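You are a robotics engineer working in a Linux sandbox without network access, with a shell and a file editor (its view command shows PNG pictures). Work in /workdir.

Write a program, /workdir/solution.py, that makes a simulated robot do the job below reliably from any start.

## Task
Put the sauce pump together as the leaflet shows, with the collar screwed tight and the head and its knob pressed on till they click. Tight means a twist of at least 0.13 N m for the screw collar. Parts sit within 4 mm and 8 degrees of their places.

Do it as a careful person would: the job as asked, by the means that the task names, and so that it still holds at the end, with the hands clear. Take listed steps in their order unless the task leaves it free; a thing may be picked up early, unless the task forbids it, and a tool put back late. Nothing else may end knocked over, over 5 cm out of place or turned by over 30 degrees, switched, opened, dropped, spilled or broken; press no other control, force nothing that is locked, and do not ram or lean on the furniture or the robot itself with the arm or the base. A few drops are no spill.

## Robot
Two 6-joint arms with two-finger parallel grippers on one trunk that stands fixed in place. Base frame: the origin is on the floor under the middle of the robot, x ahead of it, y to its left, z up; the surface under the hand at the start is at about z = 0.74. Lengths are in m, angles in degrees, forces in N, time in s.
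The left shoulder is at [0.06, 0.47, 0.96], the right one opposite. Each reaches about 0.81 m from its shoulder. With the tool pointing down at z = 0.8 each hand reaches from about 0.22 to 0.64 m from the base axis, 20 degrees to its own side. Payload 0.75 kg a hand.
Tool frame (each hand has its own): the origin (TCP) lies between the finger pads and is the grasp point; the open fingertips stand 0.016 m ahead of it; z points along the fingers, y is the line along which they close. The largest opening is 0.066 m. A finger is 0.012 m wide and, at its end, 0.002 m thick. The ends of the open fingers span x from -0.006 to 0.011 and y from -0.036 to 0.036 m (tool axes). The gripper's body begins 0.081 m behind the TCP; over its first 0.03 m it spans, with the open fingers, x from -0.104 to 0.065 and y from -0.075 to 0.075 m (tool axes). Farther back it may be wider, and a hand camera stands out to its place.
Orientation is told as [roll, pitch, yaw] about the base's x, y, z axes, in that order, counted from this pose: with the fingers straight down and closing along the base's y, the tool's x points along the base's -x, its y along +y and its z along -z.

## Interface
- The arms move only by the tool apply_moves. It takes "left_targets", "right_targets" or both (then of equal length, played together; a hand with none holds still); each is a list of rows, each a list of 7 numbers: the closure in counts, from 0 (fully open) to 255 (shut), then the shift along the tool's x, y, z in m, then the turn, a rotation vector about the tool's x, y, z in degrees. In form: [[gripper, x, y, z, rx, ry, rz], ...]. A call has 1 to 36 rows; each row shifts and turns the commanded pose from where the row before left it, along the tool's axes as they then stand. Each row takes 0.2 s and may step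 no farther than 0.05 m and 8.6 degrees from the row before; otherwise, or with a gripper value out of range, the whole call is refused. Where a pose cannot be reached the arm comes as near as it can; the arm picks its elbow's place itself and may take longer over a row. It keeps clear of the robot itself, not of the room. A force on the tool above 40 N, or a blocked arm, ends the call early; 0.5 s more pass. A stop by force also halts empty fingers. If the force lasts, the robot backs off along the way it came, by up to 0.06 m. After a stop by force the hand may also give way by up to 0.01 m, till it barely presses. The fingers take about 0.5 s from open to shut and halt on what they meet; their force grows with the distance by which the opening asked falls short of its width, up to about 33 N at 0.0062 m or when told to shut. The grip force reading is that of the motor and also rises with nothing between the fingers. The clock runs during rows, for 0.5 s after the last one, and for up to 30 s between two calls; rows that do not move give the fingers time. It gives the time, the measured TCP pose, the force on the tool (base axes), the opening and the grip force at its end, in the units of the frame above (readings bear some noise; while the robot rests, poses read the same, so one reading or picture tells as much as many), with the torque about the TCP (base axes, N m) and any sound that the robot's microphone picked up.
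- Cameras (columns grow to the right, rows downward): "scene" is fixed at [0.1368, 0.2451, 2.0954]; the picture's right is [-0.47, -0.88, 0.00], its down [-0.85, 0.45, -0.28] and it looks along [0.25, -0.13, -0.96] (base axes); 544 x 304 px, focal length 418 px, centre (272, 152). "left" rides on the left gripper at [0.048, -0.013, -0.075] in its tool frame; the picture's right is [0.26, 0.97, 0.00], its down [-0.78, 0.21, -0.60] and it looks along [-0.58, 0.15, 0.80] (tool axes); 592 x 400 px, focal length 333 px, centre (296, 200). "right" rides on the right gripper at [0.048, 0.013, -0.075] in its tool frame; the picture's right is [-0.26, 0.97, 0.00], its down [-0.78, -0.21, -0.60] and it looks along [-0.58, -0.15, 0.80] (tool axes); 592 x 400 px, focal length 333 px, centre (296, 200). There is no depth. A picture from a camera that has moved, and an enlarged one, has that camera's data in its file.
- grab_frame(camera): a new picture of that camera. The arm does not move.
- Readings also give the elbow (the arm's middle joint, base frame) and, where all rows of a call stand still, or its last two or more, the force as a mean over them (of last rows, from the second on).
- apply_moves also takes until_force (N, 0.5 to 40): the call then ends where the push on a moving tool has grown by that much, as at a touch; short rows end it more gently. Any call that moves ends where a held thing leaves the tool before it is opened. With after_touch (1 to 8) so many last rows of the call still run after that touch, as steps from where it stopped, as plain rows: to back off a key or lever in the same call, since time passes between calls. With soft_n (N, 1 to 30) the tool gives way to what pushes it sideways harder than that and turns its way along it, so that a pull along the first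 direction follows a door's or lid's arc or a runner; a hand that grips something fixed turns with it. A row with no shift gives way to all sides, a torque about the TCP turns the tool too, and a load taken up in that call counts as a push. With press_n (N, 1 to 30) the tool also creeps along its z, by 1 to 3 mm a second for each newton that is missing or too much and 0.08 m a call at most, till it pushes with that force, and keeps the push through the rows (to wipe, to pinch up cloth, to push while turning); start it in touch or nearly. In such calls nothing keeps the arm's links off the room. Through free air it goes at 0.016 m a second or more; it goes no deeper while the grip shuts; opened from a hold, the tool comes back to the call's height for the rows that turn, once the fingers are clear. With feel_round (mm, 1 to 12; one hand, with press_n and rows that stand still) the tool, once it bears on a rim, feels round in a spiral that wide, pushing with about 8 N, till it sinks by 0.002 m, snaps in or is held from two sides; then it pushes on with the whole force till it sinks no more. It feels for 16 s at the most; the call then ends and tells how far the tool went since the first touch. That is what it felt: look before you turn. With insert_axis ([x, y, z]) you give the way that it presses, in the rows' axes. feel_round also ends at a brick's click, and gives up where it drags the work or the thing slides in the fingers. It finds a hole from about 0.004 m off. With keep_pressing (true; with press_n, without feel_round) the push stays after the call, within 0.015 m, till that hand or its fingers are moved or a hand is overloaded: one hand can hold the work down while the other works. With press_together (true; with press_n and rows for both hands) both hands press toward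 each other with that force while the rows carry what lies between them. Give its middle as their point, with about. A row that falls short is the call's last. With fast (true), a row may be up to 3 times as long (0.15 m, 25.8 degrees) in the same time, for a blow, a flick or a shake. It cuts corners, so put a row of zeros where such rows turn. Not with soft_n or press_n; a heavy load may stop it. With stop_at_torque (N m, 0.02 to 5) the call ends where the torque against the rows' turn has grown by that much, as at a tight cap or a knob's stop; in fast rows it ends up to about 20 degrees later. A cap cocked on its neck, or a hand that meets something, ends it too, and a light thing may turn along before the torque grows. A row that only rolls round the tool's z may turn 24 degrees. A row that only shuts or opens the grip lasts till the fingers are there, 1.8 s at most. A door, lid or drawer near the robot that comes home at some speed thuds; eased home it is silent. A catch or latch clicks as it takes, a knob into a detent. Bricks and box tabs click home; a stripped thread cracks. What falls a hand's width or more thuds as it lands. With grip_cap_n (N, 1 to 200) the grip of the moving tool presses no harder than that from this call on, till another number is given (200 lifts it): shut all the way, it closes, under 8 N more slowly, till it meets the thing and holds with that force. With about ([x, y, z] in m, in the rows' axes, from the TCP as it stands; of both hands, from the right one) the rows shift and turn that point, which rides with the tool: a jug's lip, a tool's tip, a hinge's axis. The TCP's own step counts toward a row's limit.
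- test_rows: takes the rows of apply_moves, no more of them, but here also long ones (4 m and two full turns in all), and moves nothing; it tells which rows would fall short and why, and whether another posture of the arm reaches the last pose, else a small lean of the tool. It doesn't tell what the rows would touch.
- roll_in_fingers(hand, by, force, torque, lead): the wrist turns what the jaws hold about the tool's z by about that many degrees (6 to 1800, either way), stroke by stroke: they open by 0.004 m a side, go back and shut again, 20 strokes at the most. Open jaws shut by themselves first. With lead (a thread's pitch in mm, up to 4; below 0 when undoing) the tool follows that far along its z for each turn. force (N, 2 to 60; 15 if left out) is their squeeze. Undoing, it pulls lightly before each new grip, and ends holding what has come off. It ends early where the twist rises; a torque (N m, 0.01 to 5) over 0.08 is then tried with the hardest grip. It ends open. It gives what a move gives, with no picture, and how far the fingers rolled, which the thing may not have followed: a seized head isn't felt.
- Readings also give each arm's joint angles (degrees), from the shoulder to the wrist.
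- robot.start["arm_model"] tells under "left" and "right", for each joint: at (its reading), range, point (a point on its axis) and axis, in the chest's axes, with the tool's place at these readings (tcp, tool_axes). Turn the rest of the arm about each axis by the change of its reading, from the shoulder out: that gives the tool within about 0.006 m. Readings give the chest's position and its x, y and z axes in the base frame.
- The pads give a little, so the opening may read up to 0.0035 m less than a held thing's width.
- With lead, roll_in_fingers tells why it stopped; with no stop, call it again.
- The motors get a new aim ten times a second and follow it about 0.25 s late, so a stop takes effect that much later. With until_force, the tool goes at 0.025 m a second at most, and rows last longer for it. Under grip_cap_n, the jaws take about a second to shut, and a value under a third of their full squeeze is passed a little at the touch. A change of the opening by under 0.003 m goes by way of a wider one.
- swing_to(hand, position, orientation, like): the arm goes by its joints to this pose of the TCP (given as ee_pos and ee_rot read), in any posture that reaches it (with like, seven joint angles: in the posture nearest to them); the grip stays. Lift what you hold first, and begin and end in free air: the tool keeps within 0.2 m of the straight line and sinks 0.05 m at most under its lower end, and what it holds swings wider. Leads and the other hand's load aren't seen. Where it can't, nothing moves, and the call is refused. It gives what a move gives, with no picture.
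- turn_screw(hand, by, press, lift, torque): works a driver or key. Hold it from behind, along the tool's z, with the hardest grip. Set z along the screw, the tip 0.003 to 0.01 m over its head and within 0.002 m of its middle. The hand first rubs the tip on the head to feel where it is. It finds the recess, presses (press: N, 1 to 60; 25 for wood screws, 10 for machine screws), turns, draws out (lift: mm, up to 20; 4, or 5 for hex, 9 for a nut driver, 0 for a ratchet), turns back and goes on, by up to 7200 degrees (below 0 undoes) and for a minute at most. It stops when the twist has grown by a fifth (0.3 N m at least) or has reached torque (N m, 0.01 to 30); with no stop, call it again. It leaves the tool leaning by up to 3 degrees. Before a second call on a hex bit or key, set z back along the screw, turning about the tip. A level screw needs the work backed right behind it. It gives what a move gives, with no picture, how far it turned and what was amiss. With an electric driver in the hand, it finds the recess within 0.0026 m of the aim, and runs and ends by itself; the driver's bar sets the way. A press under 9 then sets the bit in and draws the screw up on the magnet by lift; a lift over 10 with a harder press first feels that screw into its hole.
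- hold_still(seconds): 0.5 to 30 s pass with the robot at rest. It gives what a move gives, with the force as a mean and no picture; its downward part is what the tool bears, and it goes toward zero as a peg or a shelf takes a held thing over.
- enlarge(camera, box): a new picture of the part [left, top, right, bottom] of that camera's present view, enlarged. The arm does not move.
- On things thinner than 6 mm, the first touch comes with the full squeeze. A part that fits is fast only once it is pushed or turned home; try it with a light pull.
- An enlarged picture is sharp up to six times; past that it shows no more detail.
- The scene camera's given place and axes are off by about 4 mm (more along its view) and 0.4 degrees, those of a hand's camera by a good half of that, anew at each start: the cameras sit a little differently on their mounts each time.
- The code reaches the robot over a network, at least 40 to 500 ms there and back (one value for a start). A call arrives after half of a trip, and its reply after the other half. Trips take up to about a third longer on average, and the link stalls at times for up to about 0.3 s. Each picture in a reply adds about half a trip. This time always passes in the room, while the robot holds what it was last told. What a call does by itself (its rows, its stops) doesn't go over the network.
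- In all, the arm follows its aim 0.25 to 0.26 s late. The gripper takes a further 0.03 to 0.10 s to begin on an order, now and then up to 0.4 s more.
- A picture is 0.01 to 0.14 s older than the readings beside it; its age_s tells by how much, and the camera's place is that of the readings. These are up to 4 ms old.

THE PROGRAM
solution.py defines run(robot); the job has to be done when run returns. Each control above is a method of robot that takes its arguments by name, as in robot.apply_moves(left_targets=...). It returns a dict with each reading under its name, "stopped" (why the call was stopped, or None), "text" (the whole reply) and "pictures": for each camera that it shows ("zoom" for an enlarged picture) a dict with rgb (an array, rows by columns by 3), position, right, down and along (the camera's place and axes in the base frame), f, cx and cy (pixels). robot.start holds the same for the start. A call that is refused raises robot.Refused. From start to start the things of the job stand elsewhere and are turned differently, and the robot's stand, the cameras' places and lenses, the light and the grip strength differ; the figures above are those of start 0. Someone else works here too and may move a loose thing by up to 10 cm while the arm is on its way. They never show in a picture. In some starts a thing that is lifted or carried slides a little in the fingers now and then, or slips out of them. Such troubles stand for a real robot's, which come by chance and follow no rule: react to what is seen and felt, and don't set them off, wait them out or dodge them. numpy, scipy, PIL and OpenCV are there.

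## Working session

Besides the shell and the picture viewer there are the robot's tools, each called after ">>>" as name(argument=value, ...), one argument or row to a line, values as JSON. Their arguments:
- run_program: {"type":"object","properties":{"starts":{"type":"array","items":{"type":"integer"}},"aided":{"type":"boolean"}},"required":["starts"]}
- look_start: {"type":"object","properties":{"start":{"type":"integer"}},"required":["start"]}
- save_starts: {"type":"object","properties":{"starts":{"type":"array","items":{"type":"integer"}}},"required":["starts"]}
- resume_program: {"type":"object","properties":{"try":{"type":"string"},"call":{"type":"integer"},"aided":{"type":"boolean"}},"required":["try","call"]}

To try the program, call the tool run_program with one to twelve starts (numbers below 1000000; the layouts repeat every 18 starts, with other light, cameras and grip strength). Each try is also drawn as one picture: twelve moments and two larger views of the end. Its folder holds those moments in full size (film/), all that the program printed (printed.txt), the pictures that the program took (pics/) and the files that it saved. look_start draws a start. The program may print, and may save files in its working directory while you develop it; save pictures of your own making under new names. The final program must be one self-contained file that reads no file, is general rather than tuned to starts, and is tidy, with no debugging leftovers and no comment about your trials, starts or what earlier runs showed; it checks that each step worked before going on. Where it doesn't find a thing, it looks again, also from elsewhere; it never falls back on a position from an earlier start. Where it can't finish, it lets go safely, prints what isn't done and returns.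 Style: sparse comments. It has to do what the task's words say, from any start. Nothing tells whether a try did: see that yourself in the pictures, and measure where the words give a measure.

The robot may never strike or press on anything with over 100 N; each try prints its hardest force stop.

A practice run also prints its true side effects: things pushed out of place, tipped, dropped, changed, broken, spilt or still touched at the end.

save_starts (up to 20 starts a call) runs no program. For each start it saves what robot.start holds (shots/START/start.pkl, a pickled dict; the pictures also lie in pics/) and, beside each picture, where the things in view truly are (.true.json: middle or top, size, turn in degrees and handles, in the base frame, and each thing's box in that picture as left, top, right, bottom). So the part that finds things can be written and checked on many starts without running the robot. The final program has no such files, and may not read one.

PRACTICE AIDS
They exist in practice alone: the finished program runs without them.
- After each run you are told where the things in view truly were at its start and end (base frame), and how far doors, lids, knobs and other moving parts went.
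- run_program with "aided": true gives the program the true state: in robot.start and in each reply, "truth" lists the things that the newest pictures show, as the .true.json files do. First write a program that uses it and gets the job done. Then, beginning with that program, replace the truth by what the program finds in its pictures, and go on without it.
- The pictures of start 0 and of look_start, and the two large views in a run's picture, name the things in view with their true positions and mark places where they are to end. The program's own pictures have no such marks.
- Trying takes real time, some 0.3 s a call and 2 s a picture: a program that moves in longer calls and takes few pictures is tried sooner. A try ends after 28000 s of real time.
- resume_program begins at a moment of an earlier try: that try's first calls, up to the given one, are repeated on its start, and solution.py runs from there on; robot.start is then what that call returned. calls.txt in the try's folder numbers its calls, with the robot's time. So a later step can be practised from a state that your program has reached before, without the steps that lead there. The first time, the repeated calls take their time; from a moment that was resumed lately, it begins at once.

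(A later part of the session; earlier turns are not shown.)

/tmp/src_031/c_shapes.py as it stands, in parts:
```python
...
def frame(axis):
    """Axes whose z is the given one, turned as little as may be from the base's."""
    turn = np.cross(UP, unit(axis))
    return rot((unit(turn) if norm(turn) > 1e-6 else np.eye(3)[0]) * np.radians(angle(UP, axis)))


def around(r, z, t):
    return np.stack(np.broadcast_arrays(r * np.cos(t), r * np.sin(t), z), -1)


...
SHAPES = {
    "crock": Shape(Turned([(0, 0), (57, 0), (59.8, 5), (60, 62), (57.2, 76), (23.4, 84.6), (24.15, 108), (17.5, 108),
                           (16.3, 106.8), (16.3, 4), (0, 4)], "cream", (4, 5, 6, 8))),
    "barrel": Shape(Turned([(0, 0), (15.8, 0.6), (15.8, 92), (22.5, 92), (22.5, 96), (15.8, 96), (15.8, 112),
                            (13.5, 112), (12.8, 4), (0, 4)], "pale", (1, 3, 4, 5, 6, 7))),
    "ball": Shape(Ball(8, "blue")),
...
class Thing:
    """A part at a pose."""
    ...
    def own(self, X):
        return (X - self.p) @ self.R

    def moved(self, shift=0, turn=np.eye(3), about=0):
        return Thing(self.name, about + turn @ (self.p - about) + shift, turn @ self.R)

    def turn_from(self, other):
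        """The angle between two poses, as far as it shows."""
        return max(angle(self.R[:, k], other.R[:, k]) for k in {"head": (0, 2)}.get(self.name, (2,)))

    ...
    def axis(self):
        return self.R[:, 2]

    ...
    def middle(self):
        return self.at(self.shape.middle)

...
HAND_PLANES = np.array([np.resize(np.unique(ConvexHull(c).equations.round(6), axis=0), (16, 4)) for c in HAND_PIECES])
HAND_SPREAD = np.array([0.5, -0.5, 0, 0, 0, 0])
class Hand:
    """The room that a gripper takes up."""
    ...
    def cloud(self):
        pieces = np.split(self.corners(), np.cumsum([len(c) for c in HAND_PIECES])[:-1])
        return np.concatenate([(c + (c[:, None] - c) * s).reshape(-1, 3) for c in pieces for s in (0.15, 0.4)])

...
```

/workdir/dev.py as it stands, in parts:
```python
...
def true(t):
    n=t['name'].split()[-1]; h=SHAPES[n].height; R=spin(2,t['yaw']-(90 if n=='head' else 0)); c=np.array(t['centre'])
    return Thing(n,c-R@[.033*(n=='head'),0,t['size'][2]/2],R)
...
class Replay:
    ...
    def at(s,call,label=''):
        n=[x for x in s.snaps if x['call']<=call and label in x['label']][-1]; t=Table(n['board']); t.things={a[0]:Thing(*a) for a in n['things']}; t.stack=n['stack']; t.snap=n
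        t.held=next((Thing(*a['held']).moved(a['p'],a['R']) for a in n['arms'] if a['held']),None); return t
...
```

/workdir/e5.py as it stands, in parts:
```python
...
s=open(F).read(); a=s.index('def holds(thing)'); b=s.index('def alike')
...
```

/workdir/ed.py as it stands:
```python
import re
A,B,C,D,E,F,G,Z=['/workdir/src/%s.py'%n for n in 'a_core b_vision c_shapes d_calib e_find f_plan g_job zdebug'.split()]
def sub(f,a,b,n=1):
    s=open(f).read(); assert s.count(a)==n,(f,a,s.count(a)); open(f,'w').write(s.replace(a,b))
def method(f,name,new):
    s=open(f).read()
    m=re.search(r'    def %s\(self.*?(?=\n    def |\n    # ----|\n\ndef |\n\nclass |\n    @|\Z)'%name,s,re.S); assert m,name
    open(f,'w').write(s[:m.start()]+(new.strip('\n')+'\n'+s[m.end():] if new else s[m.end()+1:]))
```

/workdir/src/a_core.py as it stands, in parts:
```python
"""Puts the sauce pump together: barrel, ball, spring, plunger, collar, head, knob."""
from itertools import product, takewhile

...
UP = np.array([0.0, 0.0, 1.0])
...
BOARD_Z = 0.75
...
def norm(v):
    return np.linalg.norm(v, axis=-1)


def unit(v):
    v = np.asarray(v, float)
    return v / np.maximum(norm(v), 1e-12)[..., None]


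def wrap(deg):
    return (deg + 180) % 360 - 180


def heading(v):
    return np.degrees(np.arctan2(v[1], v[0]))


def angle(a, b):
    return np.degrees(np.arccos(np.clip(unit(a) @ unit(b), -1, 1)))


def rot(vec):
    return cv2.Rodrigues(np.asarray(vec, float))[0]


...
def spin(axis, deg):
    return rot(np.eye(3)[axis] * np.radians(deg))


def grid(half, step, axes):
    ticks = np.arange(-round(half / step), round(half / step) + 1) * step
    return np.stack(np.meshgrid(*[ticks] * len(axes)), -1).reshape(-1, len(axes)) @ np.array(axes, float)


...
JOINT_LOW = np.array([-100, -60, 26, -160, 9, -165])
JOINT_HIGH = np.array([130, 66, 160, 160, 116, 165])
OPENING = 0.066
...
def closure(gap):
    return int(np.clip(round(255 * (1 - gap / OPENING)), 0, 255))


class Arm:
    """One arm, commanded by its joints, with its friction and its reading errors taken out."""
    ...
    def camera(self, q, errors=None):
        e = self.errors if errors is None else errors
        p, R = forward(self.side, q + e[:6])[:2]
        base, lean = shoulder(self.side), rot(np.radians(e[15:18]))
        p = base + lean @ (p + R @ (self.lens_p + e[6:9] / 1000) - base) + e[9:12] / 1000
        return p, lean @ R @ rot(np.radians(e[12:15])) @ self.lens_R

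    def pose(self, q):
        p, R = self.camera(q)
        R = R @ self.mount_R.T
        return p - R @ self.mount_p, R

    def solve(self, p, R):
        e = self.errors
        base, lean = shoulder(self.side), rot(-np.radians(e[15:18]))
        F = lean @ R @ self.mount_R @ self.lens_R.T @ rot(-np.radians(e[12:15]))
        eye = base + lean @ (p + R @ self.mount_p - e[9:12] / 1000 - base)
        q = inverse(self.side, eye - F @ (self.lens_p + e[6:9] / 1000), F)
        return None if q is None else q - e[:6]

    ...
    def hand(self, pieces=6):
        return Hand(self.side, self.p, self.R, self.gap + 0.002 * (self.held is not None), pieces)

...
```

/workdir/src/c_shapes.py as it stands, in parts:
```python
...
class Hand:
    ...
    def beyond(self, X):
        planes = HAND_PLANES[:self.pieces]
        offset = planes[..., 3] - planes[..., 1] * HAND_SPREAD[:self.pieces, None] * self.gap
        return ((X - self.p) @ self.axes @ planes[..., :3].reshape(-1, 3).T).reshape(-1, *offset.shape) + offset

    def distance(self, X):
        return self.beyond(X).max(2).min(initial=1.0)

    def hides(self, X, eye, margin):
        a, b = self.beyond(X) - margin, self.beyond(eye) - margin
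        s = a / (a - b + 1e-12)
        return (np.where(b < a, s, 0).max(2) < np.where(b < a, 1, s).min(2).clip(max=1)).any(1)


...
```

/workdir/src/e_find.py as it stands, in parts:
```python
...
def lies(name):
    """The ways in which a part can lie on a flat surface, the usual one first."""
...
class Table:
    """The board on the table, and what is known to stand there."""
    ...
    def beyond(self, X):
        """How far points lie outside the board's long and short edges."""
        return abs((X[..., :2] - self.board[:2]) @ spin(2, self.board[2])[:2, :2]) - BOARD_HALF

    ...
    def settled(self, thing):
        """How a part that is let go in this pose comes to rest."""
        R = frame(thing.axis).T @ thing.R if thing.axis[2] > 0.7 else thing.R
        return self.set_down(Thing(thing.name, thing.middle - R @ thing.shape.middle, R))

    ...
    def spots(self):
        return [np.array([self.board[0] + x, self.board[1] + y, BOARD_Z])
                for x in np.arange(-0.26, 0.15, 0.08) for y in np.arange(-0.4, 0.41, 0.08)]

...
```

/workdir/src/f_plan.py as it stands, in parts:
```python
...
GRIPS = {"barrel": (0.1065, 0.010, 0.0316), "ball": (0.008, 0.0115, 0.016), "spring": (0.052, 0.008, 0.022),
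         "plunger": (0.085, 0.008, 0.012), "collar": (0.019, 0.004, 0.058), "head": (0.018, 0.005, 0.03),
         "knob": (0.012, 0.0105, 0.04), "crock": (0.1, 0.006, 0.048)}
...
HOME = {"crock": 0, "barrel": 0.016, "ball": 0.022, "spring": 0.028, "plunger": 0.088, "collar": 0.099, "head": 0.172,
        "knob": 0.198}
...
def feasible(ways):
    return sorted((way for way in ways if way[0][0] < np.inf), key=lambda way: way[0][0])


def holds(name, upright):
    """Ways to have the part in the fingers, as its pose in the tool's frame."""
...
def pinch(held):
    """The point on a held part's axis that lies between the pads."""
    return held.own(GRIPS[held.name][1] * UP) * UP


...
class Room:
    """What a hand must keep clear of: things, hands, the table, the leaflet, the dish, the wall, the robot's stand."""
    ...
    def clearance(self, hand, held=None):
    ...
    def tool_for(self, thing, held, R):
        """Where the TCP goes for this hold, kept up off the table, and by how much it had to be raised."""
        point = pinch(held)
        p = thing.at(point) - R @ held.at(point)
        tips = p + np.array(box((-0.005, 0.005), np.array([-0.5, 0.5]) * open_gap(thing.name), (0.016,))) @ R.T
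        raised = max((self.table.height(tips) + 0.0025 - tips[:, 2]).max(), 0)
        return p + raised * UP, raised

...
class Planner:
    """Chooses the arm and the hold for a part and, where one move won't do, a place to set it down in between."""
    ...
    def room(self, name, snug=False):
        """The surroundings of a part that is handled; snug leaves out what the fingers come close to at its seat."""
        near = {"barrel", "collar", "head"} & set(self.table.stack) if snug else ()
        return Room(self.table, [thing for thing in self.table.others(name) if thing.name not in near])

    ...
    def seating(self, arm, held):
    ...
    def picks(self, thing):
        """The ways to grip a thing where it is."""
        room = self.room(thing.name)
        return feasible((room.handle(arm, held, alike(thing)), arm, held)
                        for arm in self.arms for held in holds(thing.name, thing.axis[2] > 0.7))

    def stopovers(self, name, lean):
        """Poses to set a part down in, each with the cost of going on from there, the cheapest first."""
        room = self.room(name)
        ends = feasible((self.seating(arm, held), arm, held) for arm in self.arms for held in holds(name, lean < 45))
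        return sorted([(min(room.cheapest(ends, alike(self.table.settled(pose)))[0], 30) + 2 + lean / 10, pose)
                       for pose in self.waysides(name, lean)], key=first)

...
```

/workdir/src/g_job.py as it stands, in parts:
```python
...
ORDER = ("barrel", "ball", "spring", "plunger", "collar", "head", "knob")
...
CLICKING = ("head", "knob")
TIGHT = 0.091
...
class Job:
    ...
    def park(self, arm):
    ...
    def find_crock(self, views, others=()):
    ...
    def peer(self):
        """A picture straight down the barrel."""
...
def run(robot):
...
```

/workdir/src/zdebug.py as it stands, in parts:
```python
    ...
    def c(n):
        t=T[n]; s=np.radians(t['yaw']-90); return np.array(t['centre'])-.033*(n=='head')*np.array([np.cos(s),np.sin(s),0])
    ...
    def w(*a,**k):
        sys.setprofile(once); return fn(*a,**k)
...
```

```bash
cd /workdir && cat > dry.py <<'E'
# kinematic dry run of the job with mocked perception: python3 dry.py FIRST LAST [drop prob]
exec(open('dev.py').read())
import traceback,builtins,io,collections
LAY=pickle.load(open('layouts.pkl','rb'))
if not os.path.exists('cals.pkl'):
    C=[]
    for f in sorted(glob.glob('runs/0[345]*/state.pkl')):
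        try: sn=pickle.load(open(f,'rb'))[1][-1]
        except Exception: continue
        if all(len(a['errors'])==18 and a['errors'].any() for a in sn['arms']): C.append([(a['errors'],a['mount_p']) for a in sn['arms']])
    pickle.dump(C,open('cals.pkl','wb'))
CALS=pickle.load(open('cals.pkl','rb'))
ST=pickle.load(open('shots/104/start.pkl','rb')); ST2=pickle.load(open('shots/213/start.pkl','rb'))
RANGE=np.delete(np.array(ST['arm_model']['left']['range']),2,0)
class W: pass
def log(*a): W.out.append(' '.join(str(x) for x in a))
print=log
class Rb:
    class Refused(Exception): pass
class V:
    def __init__(s,arm): s.arm=arm; s.hands=[]; s.p=arm.camera(arm.q)[0] if arm else np.array([.1,.2,2.]); s.q=arm and arm.q; s.bias=W.bias[arm.side if arm else 0]+W.rng.normal(0,.0003,3)*[1,1,0]
def seen(views,name):
    t=W.things[name]; return t.moved(np.mean([v.bias for v in views],0)*(not any(a.load and a.load.name==name for a in W.arms) and name not in W.stack)+W.rng.normal(0,.0002,3))
def confirm(s,views,guesses,doubt=None):
    if not guesses: return 0,None
    n=guesses[0].name; t=seen(views,n)
    if n=='ball': t=Thing(n,t.middle-t.shape.middle)
    g=min(guesses,key=lambda g:norm(g.middle-t.middle))
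    if norm(g.middle-t.middle)>.014 or g.turn_from(t)>25: return 0.05,g
    if n!='head': t=Thing(n,t.p,rot(np.cross(g.axis,t.axis))@g.R) if g.turn_from(t)<5 else t
    return .8,t
def search(s,view,name,spots):
    t=seen([view],name)
    if name=='ball': t=Thing(name,t.middle-t.shape.middle)
    return (.7,t) if abs(np.array(spots)-t.middle)[:,:2].max(1).min()<.05 else (0,None)
Table.confirm=confirm; Table.search=search; Table.best_shift=lambda s,v,t,h,st:(.5,t); Table.blank=lambda *a:None
def find_bare(s,view):
    pts=np.concatenate([t.at(t.shape.cloud)[::3,:2] for t in W.things.values()]); spots=np.append(s.board[:2],BOARD_Z)+grid(0.36,0.02,np.eye(3)[:2])
    s.bare=[p for p in spots[s.beyond(spots).max(1)<-0.035] if abs(pts-p[:2]).max(1).min()>.04]
Table.find_bare=find_bare
def scan(view,thing,shifts,others=()): return -norm(thing.middle+shifts-W.things[thing.name].middle)*30
def fit(views,loose,others=(),reaches=0):
    r=[confirm(None,views,[t]) for t,_,_ in loose]; return [t for _,t in r],[m for m,_ in r]
def calibrate(arm,views,board,crock): arm.errors,arm.mount_p=W.cal[arm.side<0]; return .3
def find_fingers(*a): return .3
def label_turn(a,b): return 0
Arm.aim_for=lambda s,q,way,force=None:q.copy()
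Arm.look=lambda s,*a:V(s)
_read=Arm.read
def read(s,reply):
    if 'left_ee_pos' in reply: return _read(s,reply)
    s.p,s.R=s.pose(s.q)
Arm.read=read
def free_place(t,centre,far):
    pts=np.concatenate([o.at(o.shape.cloud)[::2,:2] for o in W.things.values() if o.name!=t.name])
    for k in range(400):
        u=W.table.set_down(t.moved((centre+around(W.rng.uniform(0,far+k*.0005),0,W.rng.uniform(0,7))-t.middle)*[1,1,0]))
        if norm(pts[:,None]-u.at(u.shape.cloud)[::5,:2]).min()>W.rng.uniform(.004,.02) and W.table.beyond(u.middle)[1]<-.01 and -.23<u.middle[0]-W.table.board[0]<.12: return u
    return u
def fall(t):
    L=lies(t.name); lie=L[W.rng.integers(len(L))] if W.rng.random()<.6 else L[0]; R=lie[W.rng.integers(len(lie))]
    u=free_place(Thing(t.name,t.middle-R@t.shape.middle,R),t.middle,.04); log('FELL',t.name,u.middle.round(3),'tilt %.0f'%angle(u.axis,UP)); return u
def release(a):
    t=W.things[a.load.name]; c=W.things['crock']; a.load=None
    if t.name in W.stack: return
    if norm((t.p-c.p)[:2])<.006 and t.axis[2]>.95:
        if ORDER[len(W.stack)-1]!=t.name: log('BAD order')
        W.things[t.name]=Thing(t.name,c.p+HOME[t.name]*UP,frame(t.axis).T@t.R); W.stack.append(t.name)
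    elif t.at(t.shape.corners)[:,2].min()<.76:
        W.things[t.name]=W.table.settled(t)
    else: W.things[t.name]=fall(t)
def play(s,aims,**o):
    if not hasattr(s,'load'): s.load=None
    W.calls+=1; stop=None; s.reply={s.name+'_moment':[0,0,.1],'stopped':None}
    if W.calls>1500: raise KeyboardInterrupt
    if s.load and s.grip<closure(GRIPS[s.load.name][2]): release(s)
    if not s.load: s.gap=OPENING*(1-s.grip/255)
    if not s.load and s.grip==255:
        for t in W.things.values():
            P=t.own(s.p+GRIPS[t.name][1]*s.R[:,2]); top=t.name not in W.stack or t.name==W.stack[-1] or t.name=='collar' or (t.name=='crock' and 'collar' not in W.stack and P[2]<.106)
            if top and (norm(P[:2])<.009 or t.name=='ball' and norm(P-t.shape.middle)<.009) and -.003<P[2]<t.shape.height+.003 and (t.name not in W.stack or abs(P[2]-GRIPS[t.name][0])<.006):
                s.load=t.moved(-s.p).moved(0,s.R.T); s.gap=GRIPS[t.name][2]-.0015; s.slip=t.name not in W.stack and W.rng.random()<W.drop and W.rng.integers(2,25); s.cap=o.get('grip_cap_n')
                if t.name not in W.stack and W.rng.random()<.2:
                    pv=s.load.at(pinch(s.load)); s.load=s.load.moved(W.rng.normal(0,.0015,3)*[1,0,1],spin(1,W.rng.normal(0,5)*(t.name!='ball')),pv)
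    if 'head' in W.stack and s.grip==closure(.01):
        h=W.things['head']; W.things['head']=h.moved(0,spin(2,wrap(heading(s.R[:,2])+180-heading(h.R[:,0]))),h.p)
    for q in aims:
        if (abs(q-q.clip(JOINT_LOW-[20,20,14,15,20,10],JOINT_HIGH+[20,20,15,15,5,10]))>0).any(): log('RANGE',s.name,q.round()); stop='out of reach'; break
        R0=s.R; p0=s.p; s.q=q+W.rng.normal(0,.02,6); s.p,s.R=s.pose(s.q); s.aim=s.q
        if s.load and s.load.name in W.stack:
            if s.cap<50:
                W.turned+=wrap(heading(R0[:,2])-heading(s.R[:,2])); c=W.things['collar']; c.p[2]=W.things['crock'].p[2]+TIGHT+max(750-W.turned,0)/90000
                if W.turned>750: s.reply[s.name+'_moment'][2]=.5
            else:
                for n in W.stack: W.things[n]=W.things[n].moved((s.p-p0)*[1,1,0])
        elif s.load:
            t=W.things[s.load.name]=s.load.moved(s.p,s.R)
            if t.name in CLICKING and norm((t.p-W.things['crock'].p)[:2])<.006 and t.p[2]-W.things['crock'].p[2]<HOME[t.name]+.001: s.sounds+='snap'
            if s.slip and norm(s.p-p0)>.004:
                s.slip-=1
                if not s.slip: s.load=None; s.gap=0; W.things[t.name]=fall(t); stop='left the tool'; break
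        if W.travelling and s.calibrated:
            r=Room(W.table,[t for t in W.things.values() if not(s.load and t.name==s.load.name)],[a.hand() for a in W.arms if a is not s]); c=r.clearance(Hand(s.side,s.p,s.R,s.gap),s.load)
            if c<W.low[0]: W.low=(c,W.calls,s.name,sys._getframe(3).f_code.co_name)
    return stop
Arm.play=play
def swing(s,q): s.q=s.aim=np.array(q,float); s.load=getattr(s,'load',None); s.p,s.R=s.pose(s.q); s.reply={'stopped':None}
Arm.swing=swing
Plain=Job
class Job(Plain):
    def __init__(s,r):
        Plain.__init__(s,r); W.arms=s.arms; W.job=s
        for a in s.arms: a.load=None
    def overview(s):
        for arm in s.arms: s.park(arm)
        if s.table is None: s.table=Table(W.table.board); s.things,s.planner=s.table.things,Planner(s.table,s.arms)
        return V(None)
    def travel(s,arm,q):
        W.travelling=True
        try: Plain.travel(s,arm,q)
        finally: W.travelling=False
    def pick(s,name):
        if name==W.shove:
            W.shove=None; t=W.things[name]; W.things[name]=free_place(t.moved(0,spin(2,W.rng.normal(0,20)),t.middle),t.middle,.1); log('SHOVED',name,W.things[name].middle.round(3))
        return Plain.pick(s,name)
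    def grasp(s,arm,t,p,R): Plain.grasp(s,arm,t,p,R); log(' grasp',t.name,arm.name,'%.0f'%angle(arm.held.axis,-UP))
    def set_down(s,arm,g): Plain.set_down(s,arm,g); log(' set down',g.name,g.middle.round(3),'%.0f'%angle(g.axis,UP))
    def move_crock(s,g): log(' move crock',g.round(3)); Plain.move_crock(s,g)
    def inside(s,name): s.peer(); return name in W.stack
    def lettering(s,arm):
        s.find_crock([V(arm)]); ink=np.zeros((40,720),bool); k=int(2*W.front); ink[:,k-62:k+62]=True; return ink
    def screw(s): Plain.screw(s); W.front=180-W.rng.uniform(0,12)
def one(seed,drop):
    W.rng=np.random.default_rng(seed); W.out=[]; W.calls=0; W.turned=0; W.front=180; W.travelling=False; W.low=(1,); W.drop=drop; W.stack=['crock']
    T={t['name'].split()[-1]:t for t in layout(seed%18)}; off=np.append(W.rng.uniform(-.011,.011,2),0)
    W.things={n:true(T[n]).moved(off) for n in SHAPES}; W.table=Table(np.array(T['board']['centre'][:2]+[0.])+off); c0=W.things['crock'].p
    W.bias={k:W.rng.normal(0,.0015,3)*[1,1,0] for k in (-1,0,1)}; W.cal=CALS[W.rng.integers(len(CALS))]; W.shove=ORDER[W.rng.integers(7)] if W.rng.random()<.6 else None
    Rb.start=ST2 if W.rng.random()<.1 else ST; t0=time.time()
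    try: run(Rb)
    except KeyboardInterrupt: log('CAP')
    ok=len(W.stack)==8 and W.turned>750 and abs(wrap(heading(W.things['head'].R[:,0])-W.front))<6 and norm(W.things['crock'].p-c0)<.03
    tr=collections.Counter(l[9:60] for l in W.out if l.startswith('trouble') and 'left the tool' not in l and 'not where' not in l)
    open('/tmp/dry/%d.txt'%seed,'w').write('\n'.join(W.out)+'\n')
    builtins.print(seed,'ok' if ok else 'FAIL',W.calls,'%.0fs'%(time.time()-t0),('LOW %.0f %s'%(W.low[0]*1000,W.low[1:]))*bool(W.low[0]<.002),dict(tr) or '',flush=True)
def layout(k):
    return json.load(open('shots/%d/pics/000_scene.true.json'%(216+k)))
if __name__=='__main__':
    os.makedirs('/tmp/dry',exist_ok=True)
    for seed in (range(int(sys.argv[1]),int(sys.argv[2])) if ',' not in sys.argv[1] else eval(sys.argv[1])): one(seed,float(sys.argv[3]))
E
python3 -c "
import json,pickle
j=json.load(open('shots/216/pics/000_scene.true.json')); print(type(j), str(j)[:400])
L=pickle.load(open('layouts.pkl','rb')); print(type(L), str(L)[:300])
print(pickle.load(open('shots/104/start.pkl','rb'))['arm_model']['left']['range'])"
```

```text
<class 'dict'> {'time_s': 0.0, 'things': [{'name': 'pump barrel', 'centre': [0.628, -0.06, 0.806], 'size': [0.045, 0.045, 0.112], 'yaw': 132.0, 'tilt': 0, 'foot_top_z': [0.75, 0.862], 'box': [298, 80, 313, 106]}, {'name': 'valve ball', 'centre': [0.549, 0.345, 0.758], 'size': [0.016, 0.016, 0.016], 'yaw': -34.0, 'tilt': 0, 'foot_top_z': [0.75, 0.766]}, {'name': 'pump spring', 'centre': [0.343, 0.125, 0.77], 'siz
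<class 'list'> [{'pump barrel': {'name': 'pump barrel', 'centre': [0.628, -0.06, 0.806], 'size': [0.045, 0.045, 0.112], 'yaw': 132.0, 'tilt': 0, 'foot_top_z': [0.75, 0.862], 'box': [383, 207, 427, 290]}, 'valve ball': {'name': 'valve ball', 'centre': [0.549, 0.345, 0.758], 'size': [0.016, 0.016, 0.016], 'yaw': -34
[[-175.0, 175.0], [-104.0, 70.0], [0.0, 0.0], [2.0, 178.0], [-175.0, 175.0], [-105.0, 126.0], [-175.0, 175.0]]
```

```bash
cd /workdir && python3 - <<'E'
s=open('dry.py').read()
s=s.replace("return json.load(open('shots/%d/pics/000_scene.true.json'%(216+k)))","return LAY[k].values()")
s=s.replace("(abs(q-q.clip(JOINT_LOW-[20,20,14,15,20,10],JOINT_HIGH+[20,20,15,15,5,10]))>0).any()","(abs(q-q.clip(RANGE[:,0],RANGE[:,1]))>0).any()")
open('dry.py','w').write(s)
E
python3 -c "
import pickle
L=pickle.load(open('layouts.pkl','rb')); print([len(l) for l in L])"; export OMP_NUM_THREADS=1 OPENBLAS_NUM_THREADS=1; timeout 300 python3 dry.py 0 2 0; cat /tmp/dry/0.txt | head -30
```

```text
[10, 9, 9, 9, 12, 12, 10, 9, 9, 11, 13, 9, 13, 9, 9, 12, 9, 10]
0 FAIL 258 33s  {'the head does not show': 6}
1 ok 318 69s  {'the head does not show': 6}
 grasp barrel right 42
 grasp ball left 27
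 grasp spring right 32
 grasp plunger left 32
 grasp collar left 32
 grasp head right 37
 grasp knob left 32
trouble: the head does not show
trouble: the head does not show
trouble: the head does not show
trouble: the head does not show
trouble: the head does not show
trouble: the head does not show
not done: turn the spout to the front
```

```bash
cd /workdir && sed -i 's/g=min(guesses,key=lambda g:norm(g.middle-t.middle))/g=min(guesses,key=lambda g:norm(g.middle-t.middle)+g.turn_from(t)*.0004)/' dry.py && export OMP_NUM_THREADS=1 OPENBLAS_NUM_THREADS=1; (timeout 560 python3 dry.py 0 18 0 > /tmp/d0.txt 2>&1 &  timeout 560 python3 dry.py 18 36 0.1 > /tmp/d1.txt 2>&1; wait); cat /tmp/d0.txt /tmp/d1.txt | cut -c1-200
```

```text
0 ok 255 43s  
1 ok 303 83s  
2 ok 254 47s  
3 ok 272 66s  
4 ok 255 42s  
5 ok 268 38s  
6 ok 270 36s  
7 ok 259 41s  
8 ok 283 79s  
9 ok 280 56s  
18 ok 256 34s  
19 ok 305 96s  
20 ok 266 45s  
21 FAIL 199 43s  {'no way to grip the head': 6}
22 ok 279 79s LOW -18 (224, 'left', 'travel') 
23 ok 267 44s  
24 ok 243 38s  
25 ok 280 107s  
```

```bash
cd /workdir && export OMP_NUM_THREADS=1 OPENBLAS_NUM_THREADS=1; mkdir -p /tmp/dry; (nohup python3 dry.py 100 400 0.12 > /tmp/d2.txt 2>&1 &) ; cat /tmp/dry/21.txt | uniq; echo; cat /tmp/dry/22.txt
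```

```text
 grasp barrel left 42
 grasp ball left 37
 grasp spring left 42
 grasp plunger left 42
 grasp collar right 42
trouble: no way to grip the head
not done: fit the head, fit the knob, turn the spout to the front

SHOVED barrel [0.507 0.271 0.806]
FELL barrel [0.507 0.284 0.806] tilt 0
trouble: the left arm stopped: left the tool
 grasp barrel left 27
 grasp ball left 27
 grasp spring left 10
 grasp plunger left 20
 grasp collar left 27
 grasp head left 20
 set down head [0.412 0.183 0.768] 0
 grasp head left 20
 grasp knob right 52
```

```bash
cd /workdir && export OMP_NUM_THREADS=1 OPENBLAS_NUM_THREADS=1; cat > an71.py <<'E'
import sys; sys.argv=['x']; exec(open('dry.py').read().split("if __name__")[0])
P=builtins.print
one(21,.1); j=W.job; pl=j.planner; t=j.things['head']; P(t.p,heading(t.R[:,0]),j.things['crock'].p,pl.front,[a.errors[:6].round(1) for a in j.arms])
P([(round(w[0],1),a.name,round(angle(h.axis,-UP))) for w,a,h in pl.picks(t)[:5]])
ends=feasible((pl.seating(arm, held), arm, held) for arm in j.arms for held in holds('head',True))
P([(round(w[0],1),a.name,round(angle(h.axis,-UP)),round(heading(w[2][:,2]))) for w,a,h in ends[:12]])
P([(round(c,1),p.p.round(2)) for c,p in pl.stopovers('head',0)[:5]])
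E
python3 an71.py
```

```text
21 FAIL 199 39s  {'no way to grip the head': 6}
[ 0.6809 -0.0865  0.7499] 58.00000000000001 [0.5613 0.0123 0.75  ] 171.75 [array([-0.7,  0.2, -0.3,  2.3,  0.7, -1. ]), array([-1.5,  0.3,  0.3,  5. , -0.2, -3.7])]
[]
[(np.float64(0.2), 'left', 47, -32), (np.float64(0.5), 'left', 47, -30), (np.float64(0.6), 'left', 42, -32), (np.float64(0.7), 'left', 52, -20), (np.float64(0.9), 'right', 47, 26), (np.float64(0.9), 'right', 52, 26), (np.float64(0.9), 'left', 52, -22), (np.float64(0.9), 'left', 42, -30), (np.float64(1.0), 'left', 52, -18), (np.float64(1.0), 'left', 47, -18), (np.float64(1.3), 'right', 58, 16), (np.float64(1.3), 'left', 58, -20)]
[(np.float64(4.1), array([0.53, 0.13, 0.75])), (np.float64(4.2), array([0.47, 0.15, 0.75])), (np.float64(4.3), array([0.47, 0.09, 0.75])), (np.float64(4.3), array([0.53, 0.19, 0.75])), (np.float64(4.3), array([0.53, 0.19, 0.75]))]
```

```bash
cd /workdir && export OMP_NUM_THREADS=1 OPENBLAS_NUM_THREADS=1; cat > an72.py <<'E'
exec(open('dev.py').read())
LAY=pickle.load(open('layouts.pkl','rb')); CALS=pickle.load(open('cals.pkl','rb'))
class Rb: start=pickle.load(open('shots/104/start.pkl','rb'))
arms=[Arm(Rb,'left'),Arm(Rb,'right')]
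print([ (n,t['centre'],t['yaw']) for n,t in LAY[3].items() if 'head' in n])
print(np.round([c[1][0][9:12] for c in CALS[:12]]).tolist())
cal=[c for c in CALS if abs(c[1][0][3]-5)<.06 and abs(c[1][0][5]+3.7)<.06][0]
for a,c in zip(arms,cal): a.errors,a.mount_p=c
print(cal[1][0].round(1))
T={t['name'].split()[-1]:t for t in LAY[3].values()}
tb=Table(np.array(T['board']['centre'][:2]+[0.])+[.006,.002,0]); tb.things={'crock':Thing('crock',[.5613,.0123,.75]),'head':Thing('head',[.6809,-.0865,.75],spin(2,58))}
pl=Planner(tb,arms); room=pl.room('head'); t=tb.things['head']; a=arms[1]
for held in holds('head',True):
    R=t.R@held.R.T; p,raised=room.tool_for(t,held,R); qs=[a.solve(s,R) for s in (p,p+.05*UP,p-.05*R[:,2]+.01*UP)]
    if qs[0] is not None and abs(heading(R[:,2])-32)<40: print(round(angle(held.axis,-UP)),round(heading(R[:,2])),[q if q is None else q[[1,2,4]].round().tolist() for q in qs],round(raised,4),round(room.clearance(Hand(-1,p,R,.05)),3))
E
python3 an72.py; cat /tmp/d2.txt
```

```text
[('pump head', [0.693, -0.06, 0.768], 148.0)]
[[10.0, -6.0, -1.0], [-2.0, 9.0, -0.0], [-6.0, -3.0, 0.0], [8.0, -13.0, -1.0], [15.0, -0.0, -1.0], [-24.0, 13.0, -1.0], [11.0, 7.0, 1.0], [3.0, 3.0, 0.0], [6.0, -5.0, -3.0], [-5.0, 0.0, -1.0], [2.0, 8.0, 0.0], [7.0, 12.0, -2.0]]
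[-1.3  0.1  0.4  5.  -0.1 -3.7 -0.5  0.5  3.6 -1.8 -1.9  0.5  0.1 -0.1 -0.  -0.  -0.4 -0. ]
42 26 [[75.0, 27.0, 37.0], [69.0, 28.0, 41.0], [57.0, 53.0, 29.0]] 0 0.007
42 42 [[76.0, 24.0, 40.0], [71.0, 25.0, 44.0], [58.0, 51.0, 31.0]] 0 0.021
47 10 [[76.0, 27.0, 38.0], [70.0, 29.0, 41.0], [59.0, 53.0, 32.0]] 0 -0.006
47 26 [[70.0, 39.0, 25.0], [64.0, 40.0, 29.0], [55.0, 61.0, 19.0]] 0 0.007
47 42 [[71.0, 37.0, 28.0], [65.0, 39.0, 31.0], [56.0, 59.0, 22.0]] 0 0.021
52 10 [[72.0, 36.0, 31.0], [66.0, 39.0, 33.0], [57.0, 59.0, 27.0]] 0 -0.008
52 26 [[68.0, 46.0, 16.0], [62.0, 48.0, 19.0], [54.0, 67.0, 10.0]] 0 0.007
52 42 [[69.0, 44.0, 19.0], [63.0, 46.0, 22.0], [54.0, 65.0, 15.0]] 0 0.019
52 58 [[76.0, 30.0, 37.0], [69.0, 33.0, 39.0], [60.0, 55.0, 33.0]] 0 0.019
58 10 [[71.0, 43.0, 26.0], [64.0, 46.0, 27.0], [57.0, 64.0, 25.0]] 0 -0.01
58 26 [[67.0, 52.0, 7.0], [61.0, 54.0, 10.0], [54.0, 72.0, 8.0]] 0 0.007
58 42 [[68.0, 50.0, 13.0], [61.0, 53.0, 14.0], [54.0, 71.0, 13.0]] 0 0.008
58 58 [[74.0, 38.0, 32.0], [67.0, 41.0, 34.0], [59.0, 60.0, 31.0]] 0 0.008
65 10 [[71.0, 48.0, 26.0], [64.0, 52.0, 26.0], [58.0, 69.0, 29.0]] 0 -0.013
65 26 [[67.0, 56.0, 11.0], [60.0, 60.0, 8.0], [55.0, 76.0, 17.0]] 0 -0.005
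65 42 [[68.0, 55.0, 14.0], [61.0, 58.0, 13.0], [55.0, 75.0, 20.0]] 0 -0.005
65 58 [[73.0, 43.0, 31.0], [66.0, 47.0, 32.0], [60.0, 64.0, 34.0]] 0 -0.005
100 ok 282 64s  
```

```bash
cd /workdir && export OMP_NUM_THREADS=1 OPENBLAS_NUM_THREADS=1; pkill -f dry.py; python3 - <<'E'
from ed import *
sub(A,'JOINT_HIGH = np.array([130, 66, 160, 160, 116, 165])','JOINT_HIGH = np.array([130, 68.5, 160, 160, 116, 165])')
s=open('dry.py').read()
s=s.replace("off=np.append(W.rng.uniform(-.011,.011,2),0)","W.cal=CALS[W.rng.integers(len(CALS))]; off=np.append((W.cal[0][0][9:11]+W.cal[1][0][9:11])/2000+W.rng.normal(0,.003,2),0)")
s=s.replace(" W.cal=CALS[W.rng.integers(len(CALS))]; W.shove"," W.shove")
s=s.replace("W.low=(c,W.calls,s.name,sys._getframe(3).f_code.co_name)","W.low=(c,W.calls,s.name,sys._getframe(4).f_code.co_name,sys._getframe(5).f_code.co_name)")
open('dry.py','w').write(s)
E
(nohup python3 dry.py 100 400 0.12 > /tmp/d2.txt 2>&1 &) ; (nohup python3 dry.py 400 700 0.12 > /tmp/d3.txt 2>&1 &) ; sleep 570; cat /tmp/d2.txt /tmp/d3.txt | cut -c1-200
```

```text
100 ok 294 164s  
101 ok 288 91s  
102 ok 332 78s  
103 ok 286 54s LOW -9 (233, 'left', 'install', 'fit_part') 
104 ok 282 58s  
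105 ok 255 37s  
400 ok 252 46s  
401 ok 290 46s  
402 ok 256 41s  
403 ok 270 56s  
404 ok 282 73s  
405 ok 256 42s  
406 ok 285 60s  
407 ok 283 69s  
408 ok 319 87s  
409 ok 268 48s LOW -5 (216, 'right', 'install', 'fit_part') 
```

```bash
cd /workdir && export OMP_NUM_THREADS=1 OPENBLAS_NUM_THREADS=1; python3 -m cProfile -s cumtime dry.py 103 104 0.12 2>&1 | head -40 | cut -c1-130; cat /tmp/dry/103.txt
```

```text
103 ok 286 111s LOW -9 (233, 'left', 'install', 'fit_part') 
         6812347 function calls (6759610 primitive calls) in 114.438 seconds

   Ordered by: cumulative time

   ncalls  tottime  percall  cumtime  percall filename:lineno(function)
    532/1    0.048    0.000  114.452  114.452 {built-in method builtins.exec}
        1    0.001    0.001  114.452  114.452 dry.py:1(<module>)
        1    0.001    0.001  111.045  111.045 dry.py:133(one)
        1    0.000    0.000  111.042  111.042 g_job.py:763(run)
       19    0.000    0.000  111.010    5.843 g_job.py:696(persist)
        9    0.001    0.000   90.006   10.001 g_job.py:734(fit_part)
     2688    1.382    0.001   66.529    0.025 f_plan.py:95(handle)
3566/2006    0.081    0.000   51.589    0.026 {built-in method builtins.sorted}
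       34    0.000    0.000   51.577    1.517 f_plan.py:179(picks)
       34    0.000    0.000   51.569    1.517 f_plan.py:32(feasible)
      724    0.009    0.000   51.562    0.071 f_plan.py:33(<genexpr>)
     1594    0.129    0.000   51.553    0.032 f_plan.py:182(<genexpr>)
        9    0.000    0.000   51.283    5.698 dry.py:122(pick)
        9    0.010    0.001   51.228    5.692 g_job.py:196(pick)
    14142    8.140    0.001   44.574    0.003 f_plan.py:72(clearance)
       18    0.018    0.001   43.935    2.441 f_plan.py:192(plan)
92696/58259    0.256    0.000   33.842    0.001 {built-in method builtins.min}
    11108    0.195    0.000   30.556    0.003 f_plan.py:111(<genexpr>)
    48293    6.057    0.000   25.156    0.001 a_core.py:162(solve)
       16    0.000    0.000   24.835    1.552 g_job.py:720(uncover)
       16    0.000    0.000   24.835    1.552 f_plan.py:222(berth)
       16    0.001    0.000   24.835    1.552 f_plan.py:224(effort)
    14142    0.199    0.000   23.940    0.002 c_shapes.py:210(distance)
   378876   20.618    0.000   20.618    0.000 {method 'reduce' of 'numpy.ufunc' objects}
      376    0.078    0.000   18.012    0.048 f_plan.py:140(seating)
        8    0.002    0.000   17.443    2.180 g_job.py:311(install)
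   222850    3.885    0.000   15.551    0.000 a_core.py:49(spin)
    48295    6.730    0.000   15.520    0.000 a_core.py:96(inverse)
   100620    0.390    0.000   14.799    0.000 {method 'max' of 'numpy.ndarray' objects}
       27    0.188    0.007   14.466    0.536 g_job.py:66(outlooks)
   100626    0.221    0.000   14.409    0.000 _methods.py:41(_amax)
       88    0.004    0.000   13.974    0.159 dry.py:118(travel)
       88    0.086    0.001   13.969    0.159 g_job.py:39(travel)
   342812    1.102    0.000   11.606    0.000 a_core.py:41(rot)
 grasp barrel left 32
FELL barrel [0.363 0.167 0.805] tilt 0
trouble: the left arm stopped: left the tool
 grasp barrel right 42
 grasp ball left 27
SHOVED spring [0.566 0.294 0.78 ]
 grasp spring left 27
 grasp plunger left 27
FELL collar [0.442 0.176 0.771] tilt 0
trouble: the left arm stopped: left the tool
 grasp collar left 37
 grasp head left 37
 grasp knob right 37
```

```bash
cd /workdir && export OMP_NUM_THREADS=1 OPENBLAS_NUM_THREADS=1; pkill -f dry.py; cat /tmp/d2.txt /tmp/d3.txt | grep -v "ok [0-9]* [0-9]*s *$" | cut -c1-200; grep -n "\.beyond(" src/*.py | grep -v "table\.\|self.beyond(X).max(-1)\|e_find"; python3 - <<'E'
from ed import *
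sub(C,'''        planes = HAND_PLANES[:self.pieces]
        offset = planes[..., 3] - planes[..., 1] * HAND_SPREAD[:self.pieces, None] * self.gap
        return ((X - self.p) @ self.axes @ planes[..., :3].reshape(-1, 3).T).reshape(-1, *offset.shape) + offset
''','''        """How far points lie outside each face of each piece: by piece, face and point."""
        planes = HAND_PLANES[:self.pieces]
        offset = planes[..., 3:] - planes[..., 1:2] * HAND_SPREAD[:self.pieces, None, None] * self.gap
        return planes[..., :3] @ (self.axes.T @ np.atleast_2d(X - self.p).T) + offset
''')
sub(C,"return self.beyond(X).max(2).min(initial=1.0)","return self.beyond(X).max(1).min(initial=1.0)")
sub(C,"return (np.where(b < a, s, 0).max(2) < np.where(b < a, 1, s).min(2).clip(max=1)).any(1)","return (np.where(b < a, s, 0).max(1) < np.where(b < a, 1, s).min(1).clip(max=1)).any(0)")
sub(A,"    return rot(np.eye(3)[axis] * np.radians(deg))","    return rot([math.radians(deg) * (k == axis) for k in range(3)])")
sub(A,"from itertools import product, takewhile","import math\nfrom itertools import product, takewhile")
sub(A,"    return np.linalg.norm(v, axis=-1)","    v = np.asarray(v, float)\n    return np.sqrt(np.einsum(\"...i,...i\", v, v))")
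s=open('dry.py').read()
s=s.replace("c=r.clearance(Hand(s.side,s.p,s.R,s.gap),s.load)","c=r.clearance(Hand(s.side,s.p,s.R,s.gap))\n            if s.load: t=W.things[s.load.name]; near=r.points[norm(r.points-t.middle)<.09]; c=min(c,norm(near[:,None]-t.at(t.shape.cloud[::3])).min(initial=1)-.002)")
open('dry.py','w').write(s)
E
grep -n "hides(" src/*.py | grep -v "shape.hides\|def hides"; python3 -m cProfile -s tottime dry.py 103 104 0.12 2>&1 | head -22 | cut -c1-130
```

```text
103 ok 286 54s LOW -9 (233, 'left', 'install', 'fit_part') 
106 ok 271 88s LOW -17 (205, 'right', 'set_down', 'set_down') 
409 ok 268 48s LOW -5 (216, 'right', 'install', 'fit_part') 
src/c_shapes.py:211:        return self.beyond(X).max(2).min(initial=1.0)
src/c_shapes.py:214:        a, b = self.beyond(X) - margin, self.beyond(eye) - margin
src/a_core.py:374:        return framed & ~Hand(self.side, *self.pose(q), OPENING, 2).hides(X, eye, 0.001)
src/b_vision.py:51:            seen &= ~hand.hides(X, self.p, margin)
src/g_job.py:75:                    shown &= ~hand.hides(points, eye, 0.002)
103 ok 286 46s  
         6644496 function calls (6591769 primitive calls) in 47.767 seconds

   Ordered by: internal time

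   ncalls  tottime  percall  cumtime  percall filename:lineno(function)
    19538    5.108    0.000    5.281    0.000 c_shapes.py:205(beyond)
   342812    4.874    0.000    4.874    0.000 {Rodrigues}
    14142    4.240    0.000   15.619    0.001 f_plan.py:72(clearance)
    48295    3.228    0.000    6.741    0.000 a_core.py:98(inverse)
    48293    2.937    0.000   11.421    0.000 a_core.py:164(solve)
   288272    2.839    0.000    2.839    0.000 {method 'reduce' of 'numpy.ufunc' objects}
    90475    1.605    0.000    1.605    0.000 {built-in method numpy._core._multiarray_umath.c_einsum}
    30286    1.136    0.000    4.615    0.000 f_plan.py:87(tool_for)
    15498    1.135    0.000    1.143    0.000 c_shapes.py:197(corners)
    90475    1.122    0.000    3.107    0.000 a_core.py:21(norm)
    44507    1.036    0.000    2.578    0.000 e_find.py:66(beyond)
   222850    0.911    0.000    5.283    0.000 a_core.py:51(spin)
    11327    0.882    0.000    2.541    0.000 a_core.py:82(forward)
    44442    0.817    0.000    3.941    0.000 e_find.py:70(height)
    46693    0.755    0.000    1.649    0.000 f_plan.py:21(posture_cost)
    76669    0.746    0.000    0.746    0.000 c_shapes.py:137(at)
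```

```bash
cd /workdir && export OMP_NUM_THREADS=1 OPENBLAS_NUM_THREADS=1; python3 - <<'E'
from ed import *
sub(A,"    return rot([math.radians(deg) * (k == axis) for k in range(3)])","    return rot(np.eye(3)[axis] * np.radians(deg))")
sub(A,"import math\nfrom itertools import product, takewhile","from itertools import product, takewhile")
sub(A,"    v = np.asarray(v, float)\n    return np.sqrt(np.einsum(\"...i,...i\", v, v))","    return np.linalg.norm(v, axis=-1)")
E
(nohup python3 dry.py 106 400 0.12 > /tmp/d2.txt 2>&1 &) ; (nohup python3 dry.py 409 700 0.12 > /tmp/d3.txt 2>&1 &) ; sleep 575; cat /tmp/d2.txt /tmp/d3.txt | wc -l;  cat /tmp/d2.txt /tmp/d3.txt | grep -v "ok [0-9]* [0-9]*s *$" | cut -c1-200
```

```text
19
418 FAIL 215 37s  {'the left arm does not reach': 6}
```

```bash
cd /workdir && for s in 101 103 104 299 400 401; do echo == $s; grep -E -B2 -A2 "trouble: (the fingers|the head is not|the right arm stopped)" runs/053_start$s/dbg.txt | cut -c1-200 | head -12; done; grep -h LACK runs/053*/dbg.txt | head; grep -c " stroke" runs/053*/dbg.txt
```

```text
== 101
== 103
[345 p107]  grasp head tilt 37 cost 2.3 gap 28.9 [ 60.  44.  77. -37.  64. 113.]
   [346] {'stopped in row 8 (right hand)': 'the held thing left the tool; the commanded pose is now the measured one'}
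trouble: the right arm stopped: stopped in row 8 (right hand): the held thing left the tool; the commanded pose is now the measured one
[359 p117] survey cro(2.7 -8.8 -0.4) kno(3.0 -8.8 0.0) bar(3.0 -9.0 -0.4) plu(4.3 -7.2 -0.5) col(1.8 -6.9 -0.2) hea(3.0 -9.2 0.0)
[361 p118]  sight head left 1 0.67 err(2.0 -9.4 -0.0) tilt 0/0 yaw 163/163
== 104
[300 p78]  stroke 0.74 high 2.5 m 0.07 [0.502, 0.008] -93.0 -16.0
[303 p79]  stroke 0.73 high 1.5 m [0.502, 0.008] -93.0 -36.0
trouble: the fingers closed to 51 mm on the collar
[313 p85] survey cro(0.9 -1.1 -0.4) kno(1.7 -2.8 -0.1) hea(2.6 -2.6 0.0) bar(0.8 -0.9 -0.2) plu(1.3 -1.5 -0.1) col(1.9 -2.6 -0.9)
[313 p85]  turn right [ 45. 101.  14.]
--
[368 p107]  front 173.0 [142. 204.] -97.0 120.0 err(2.5 -2.2 -0.4) tilt 0/0
[371 p108]  sight head right 1 0.85 err(2.3 -2.7 -0.1) tilt 0/0 yaw 91/91
trouble: the head is not where it was
[382 p116] survey cro(2.5 -2.2 -0.4) kno(1.7 -2.8 -0.1) bar(1.5 -5.1 -0.2) plu(3.9 -2.6 -0.1) col(3.6 -3.7 -0.2) hea(0.4 -2.9 -0.0)
[384 p117]  sight head right 1 0.82 err(1.2 -3.0 0.1) tilt 0/0 yaw 86/85
== 299
[115 p41]  sight spring left 1 0.75 err(-11.7 -8.1 0.6) tilt 0/0
[117 p42]  sight spring left 2 0.70 err(-9.7 -8.7 1.1) tilt 1/0
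trouble: the fingers closed to 0 mm on the spring
[137 p50] survey cro(-8.3 -8.2 -0.2) kno(-8.2 -5.5 0.0) col(-6.2 -5.1 -0.1) plu(-9.8 -5.3 -0.0) hea(-7.1 -6.2 -0.0) spr(-10.7 -9.7 1.1) bar(-7.9 -7.6 -0.1)
[139 p51]  sight spring left 1 0.75 err(-11.4 -7.9 1.6) tilt 1/0
== 400
== 401
[111 p39]   LACK 15
[424 p123]   LACK 11
runs/053_start101/dbg.txt:9
runs/053_start103/dbg.txt:9
runs/053_start104/dbg.txt:10
runs/053_start299/dbg.txt:9
runs/053_start400/dbg.txt:9
runs/053_start401/dbg.txt:11
```

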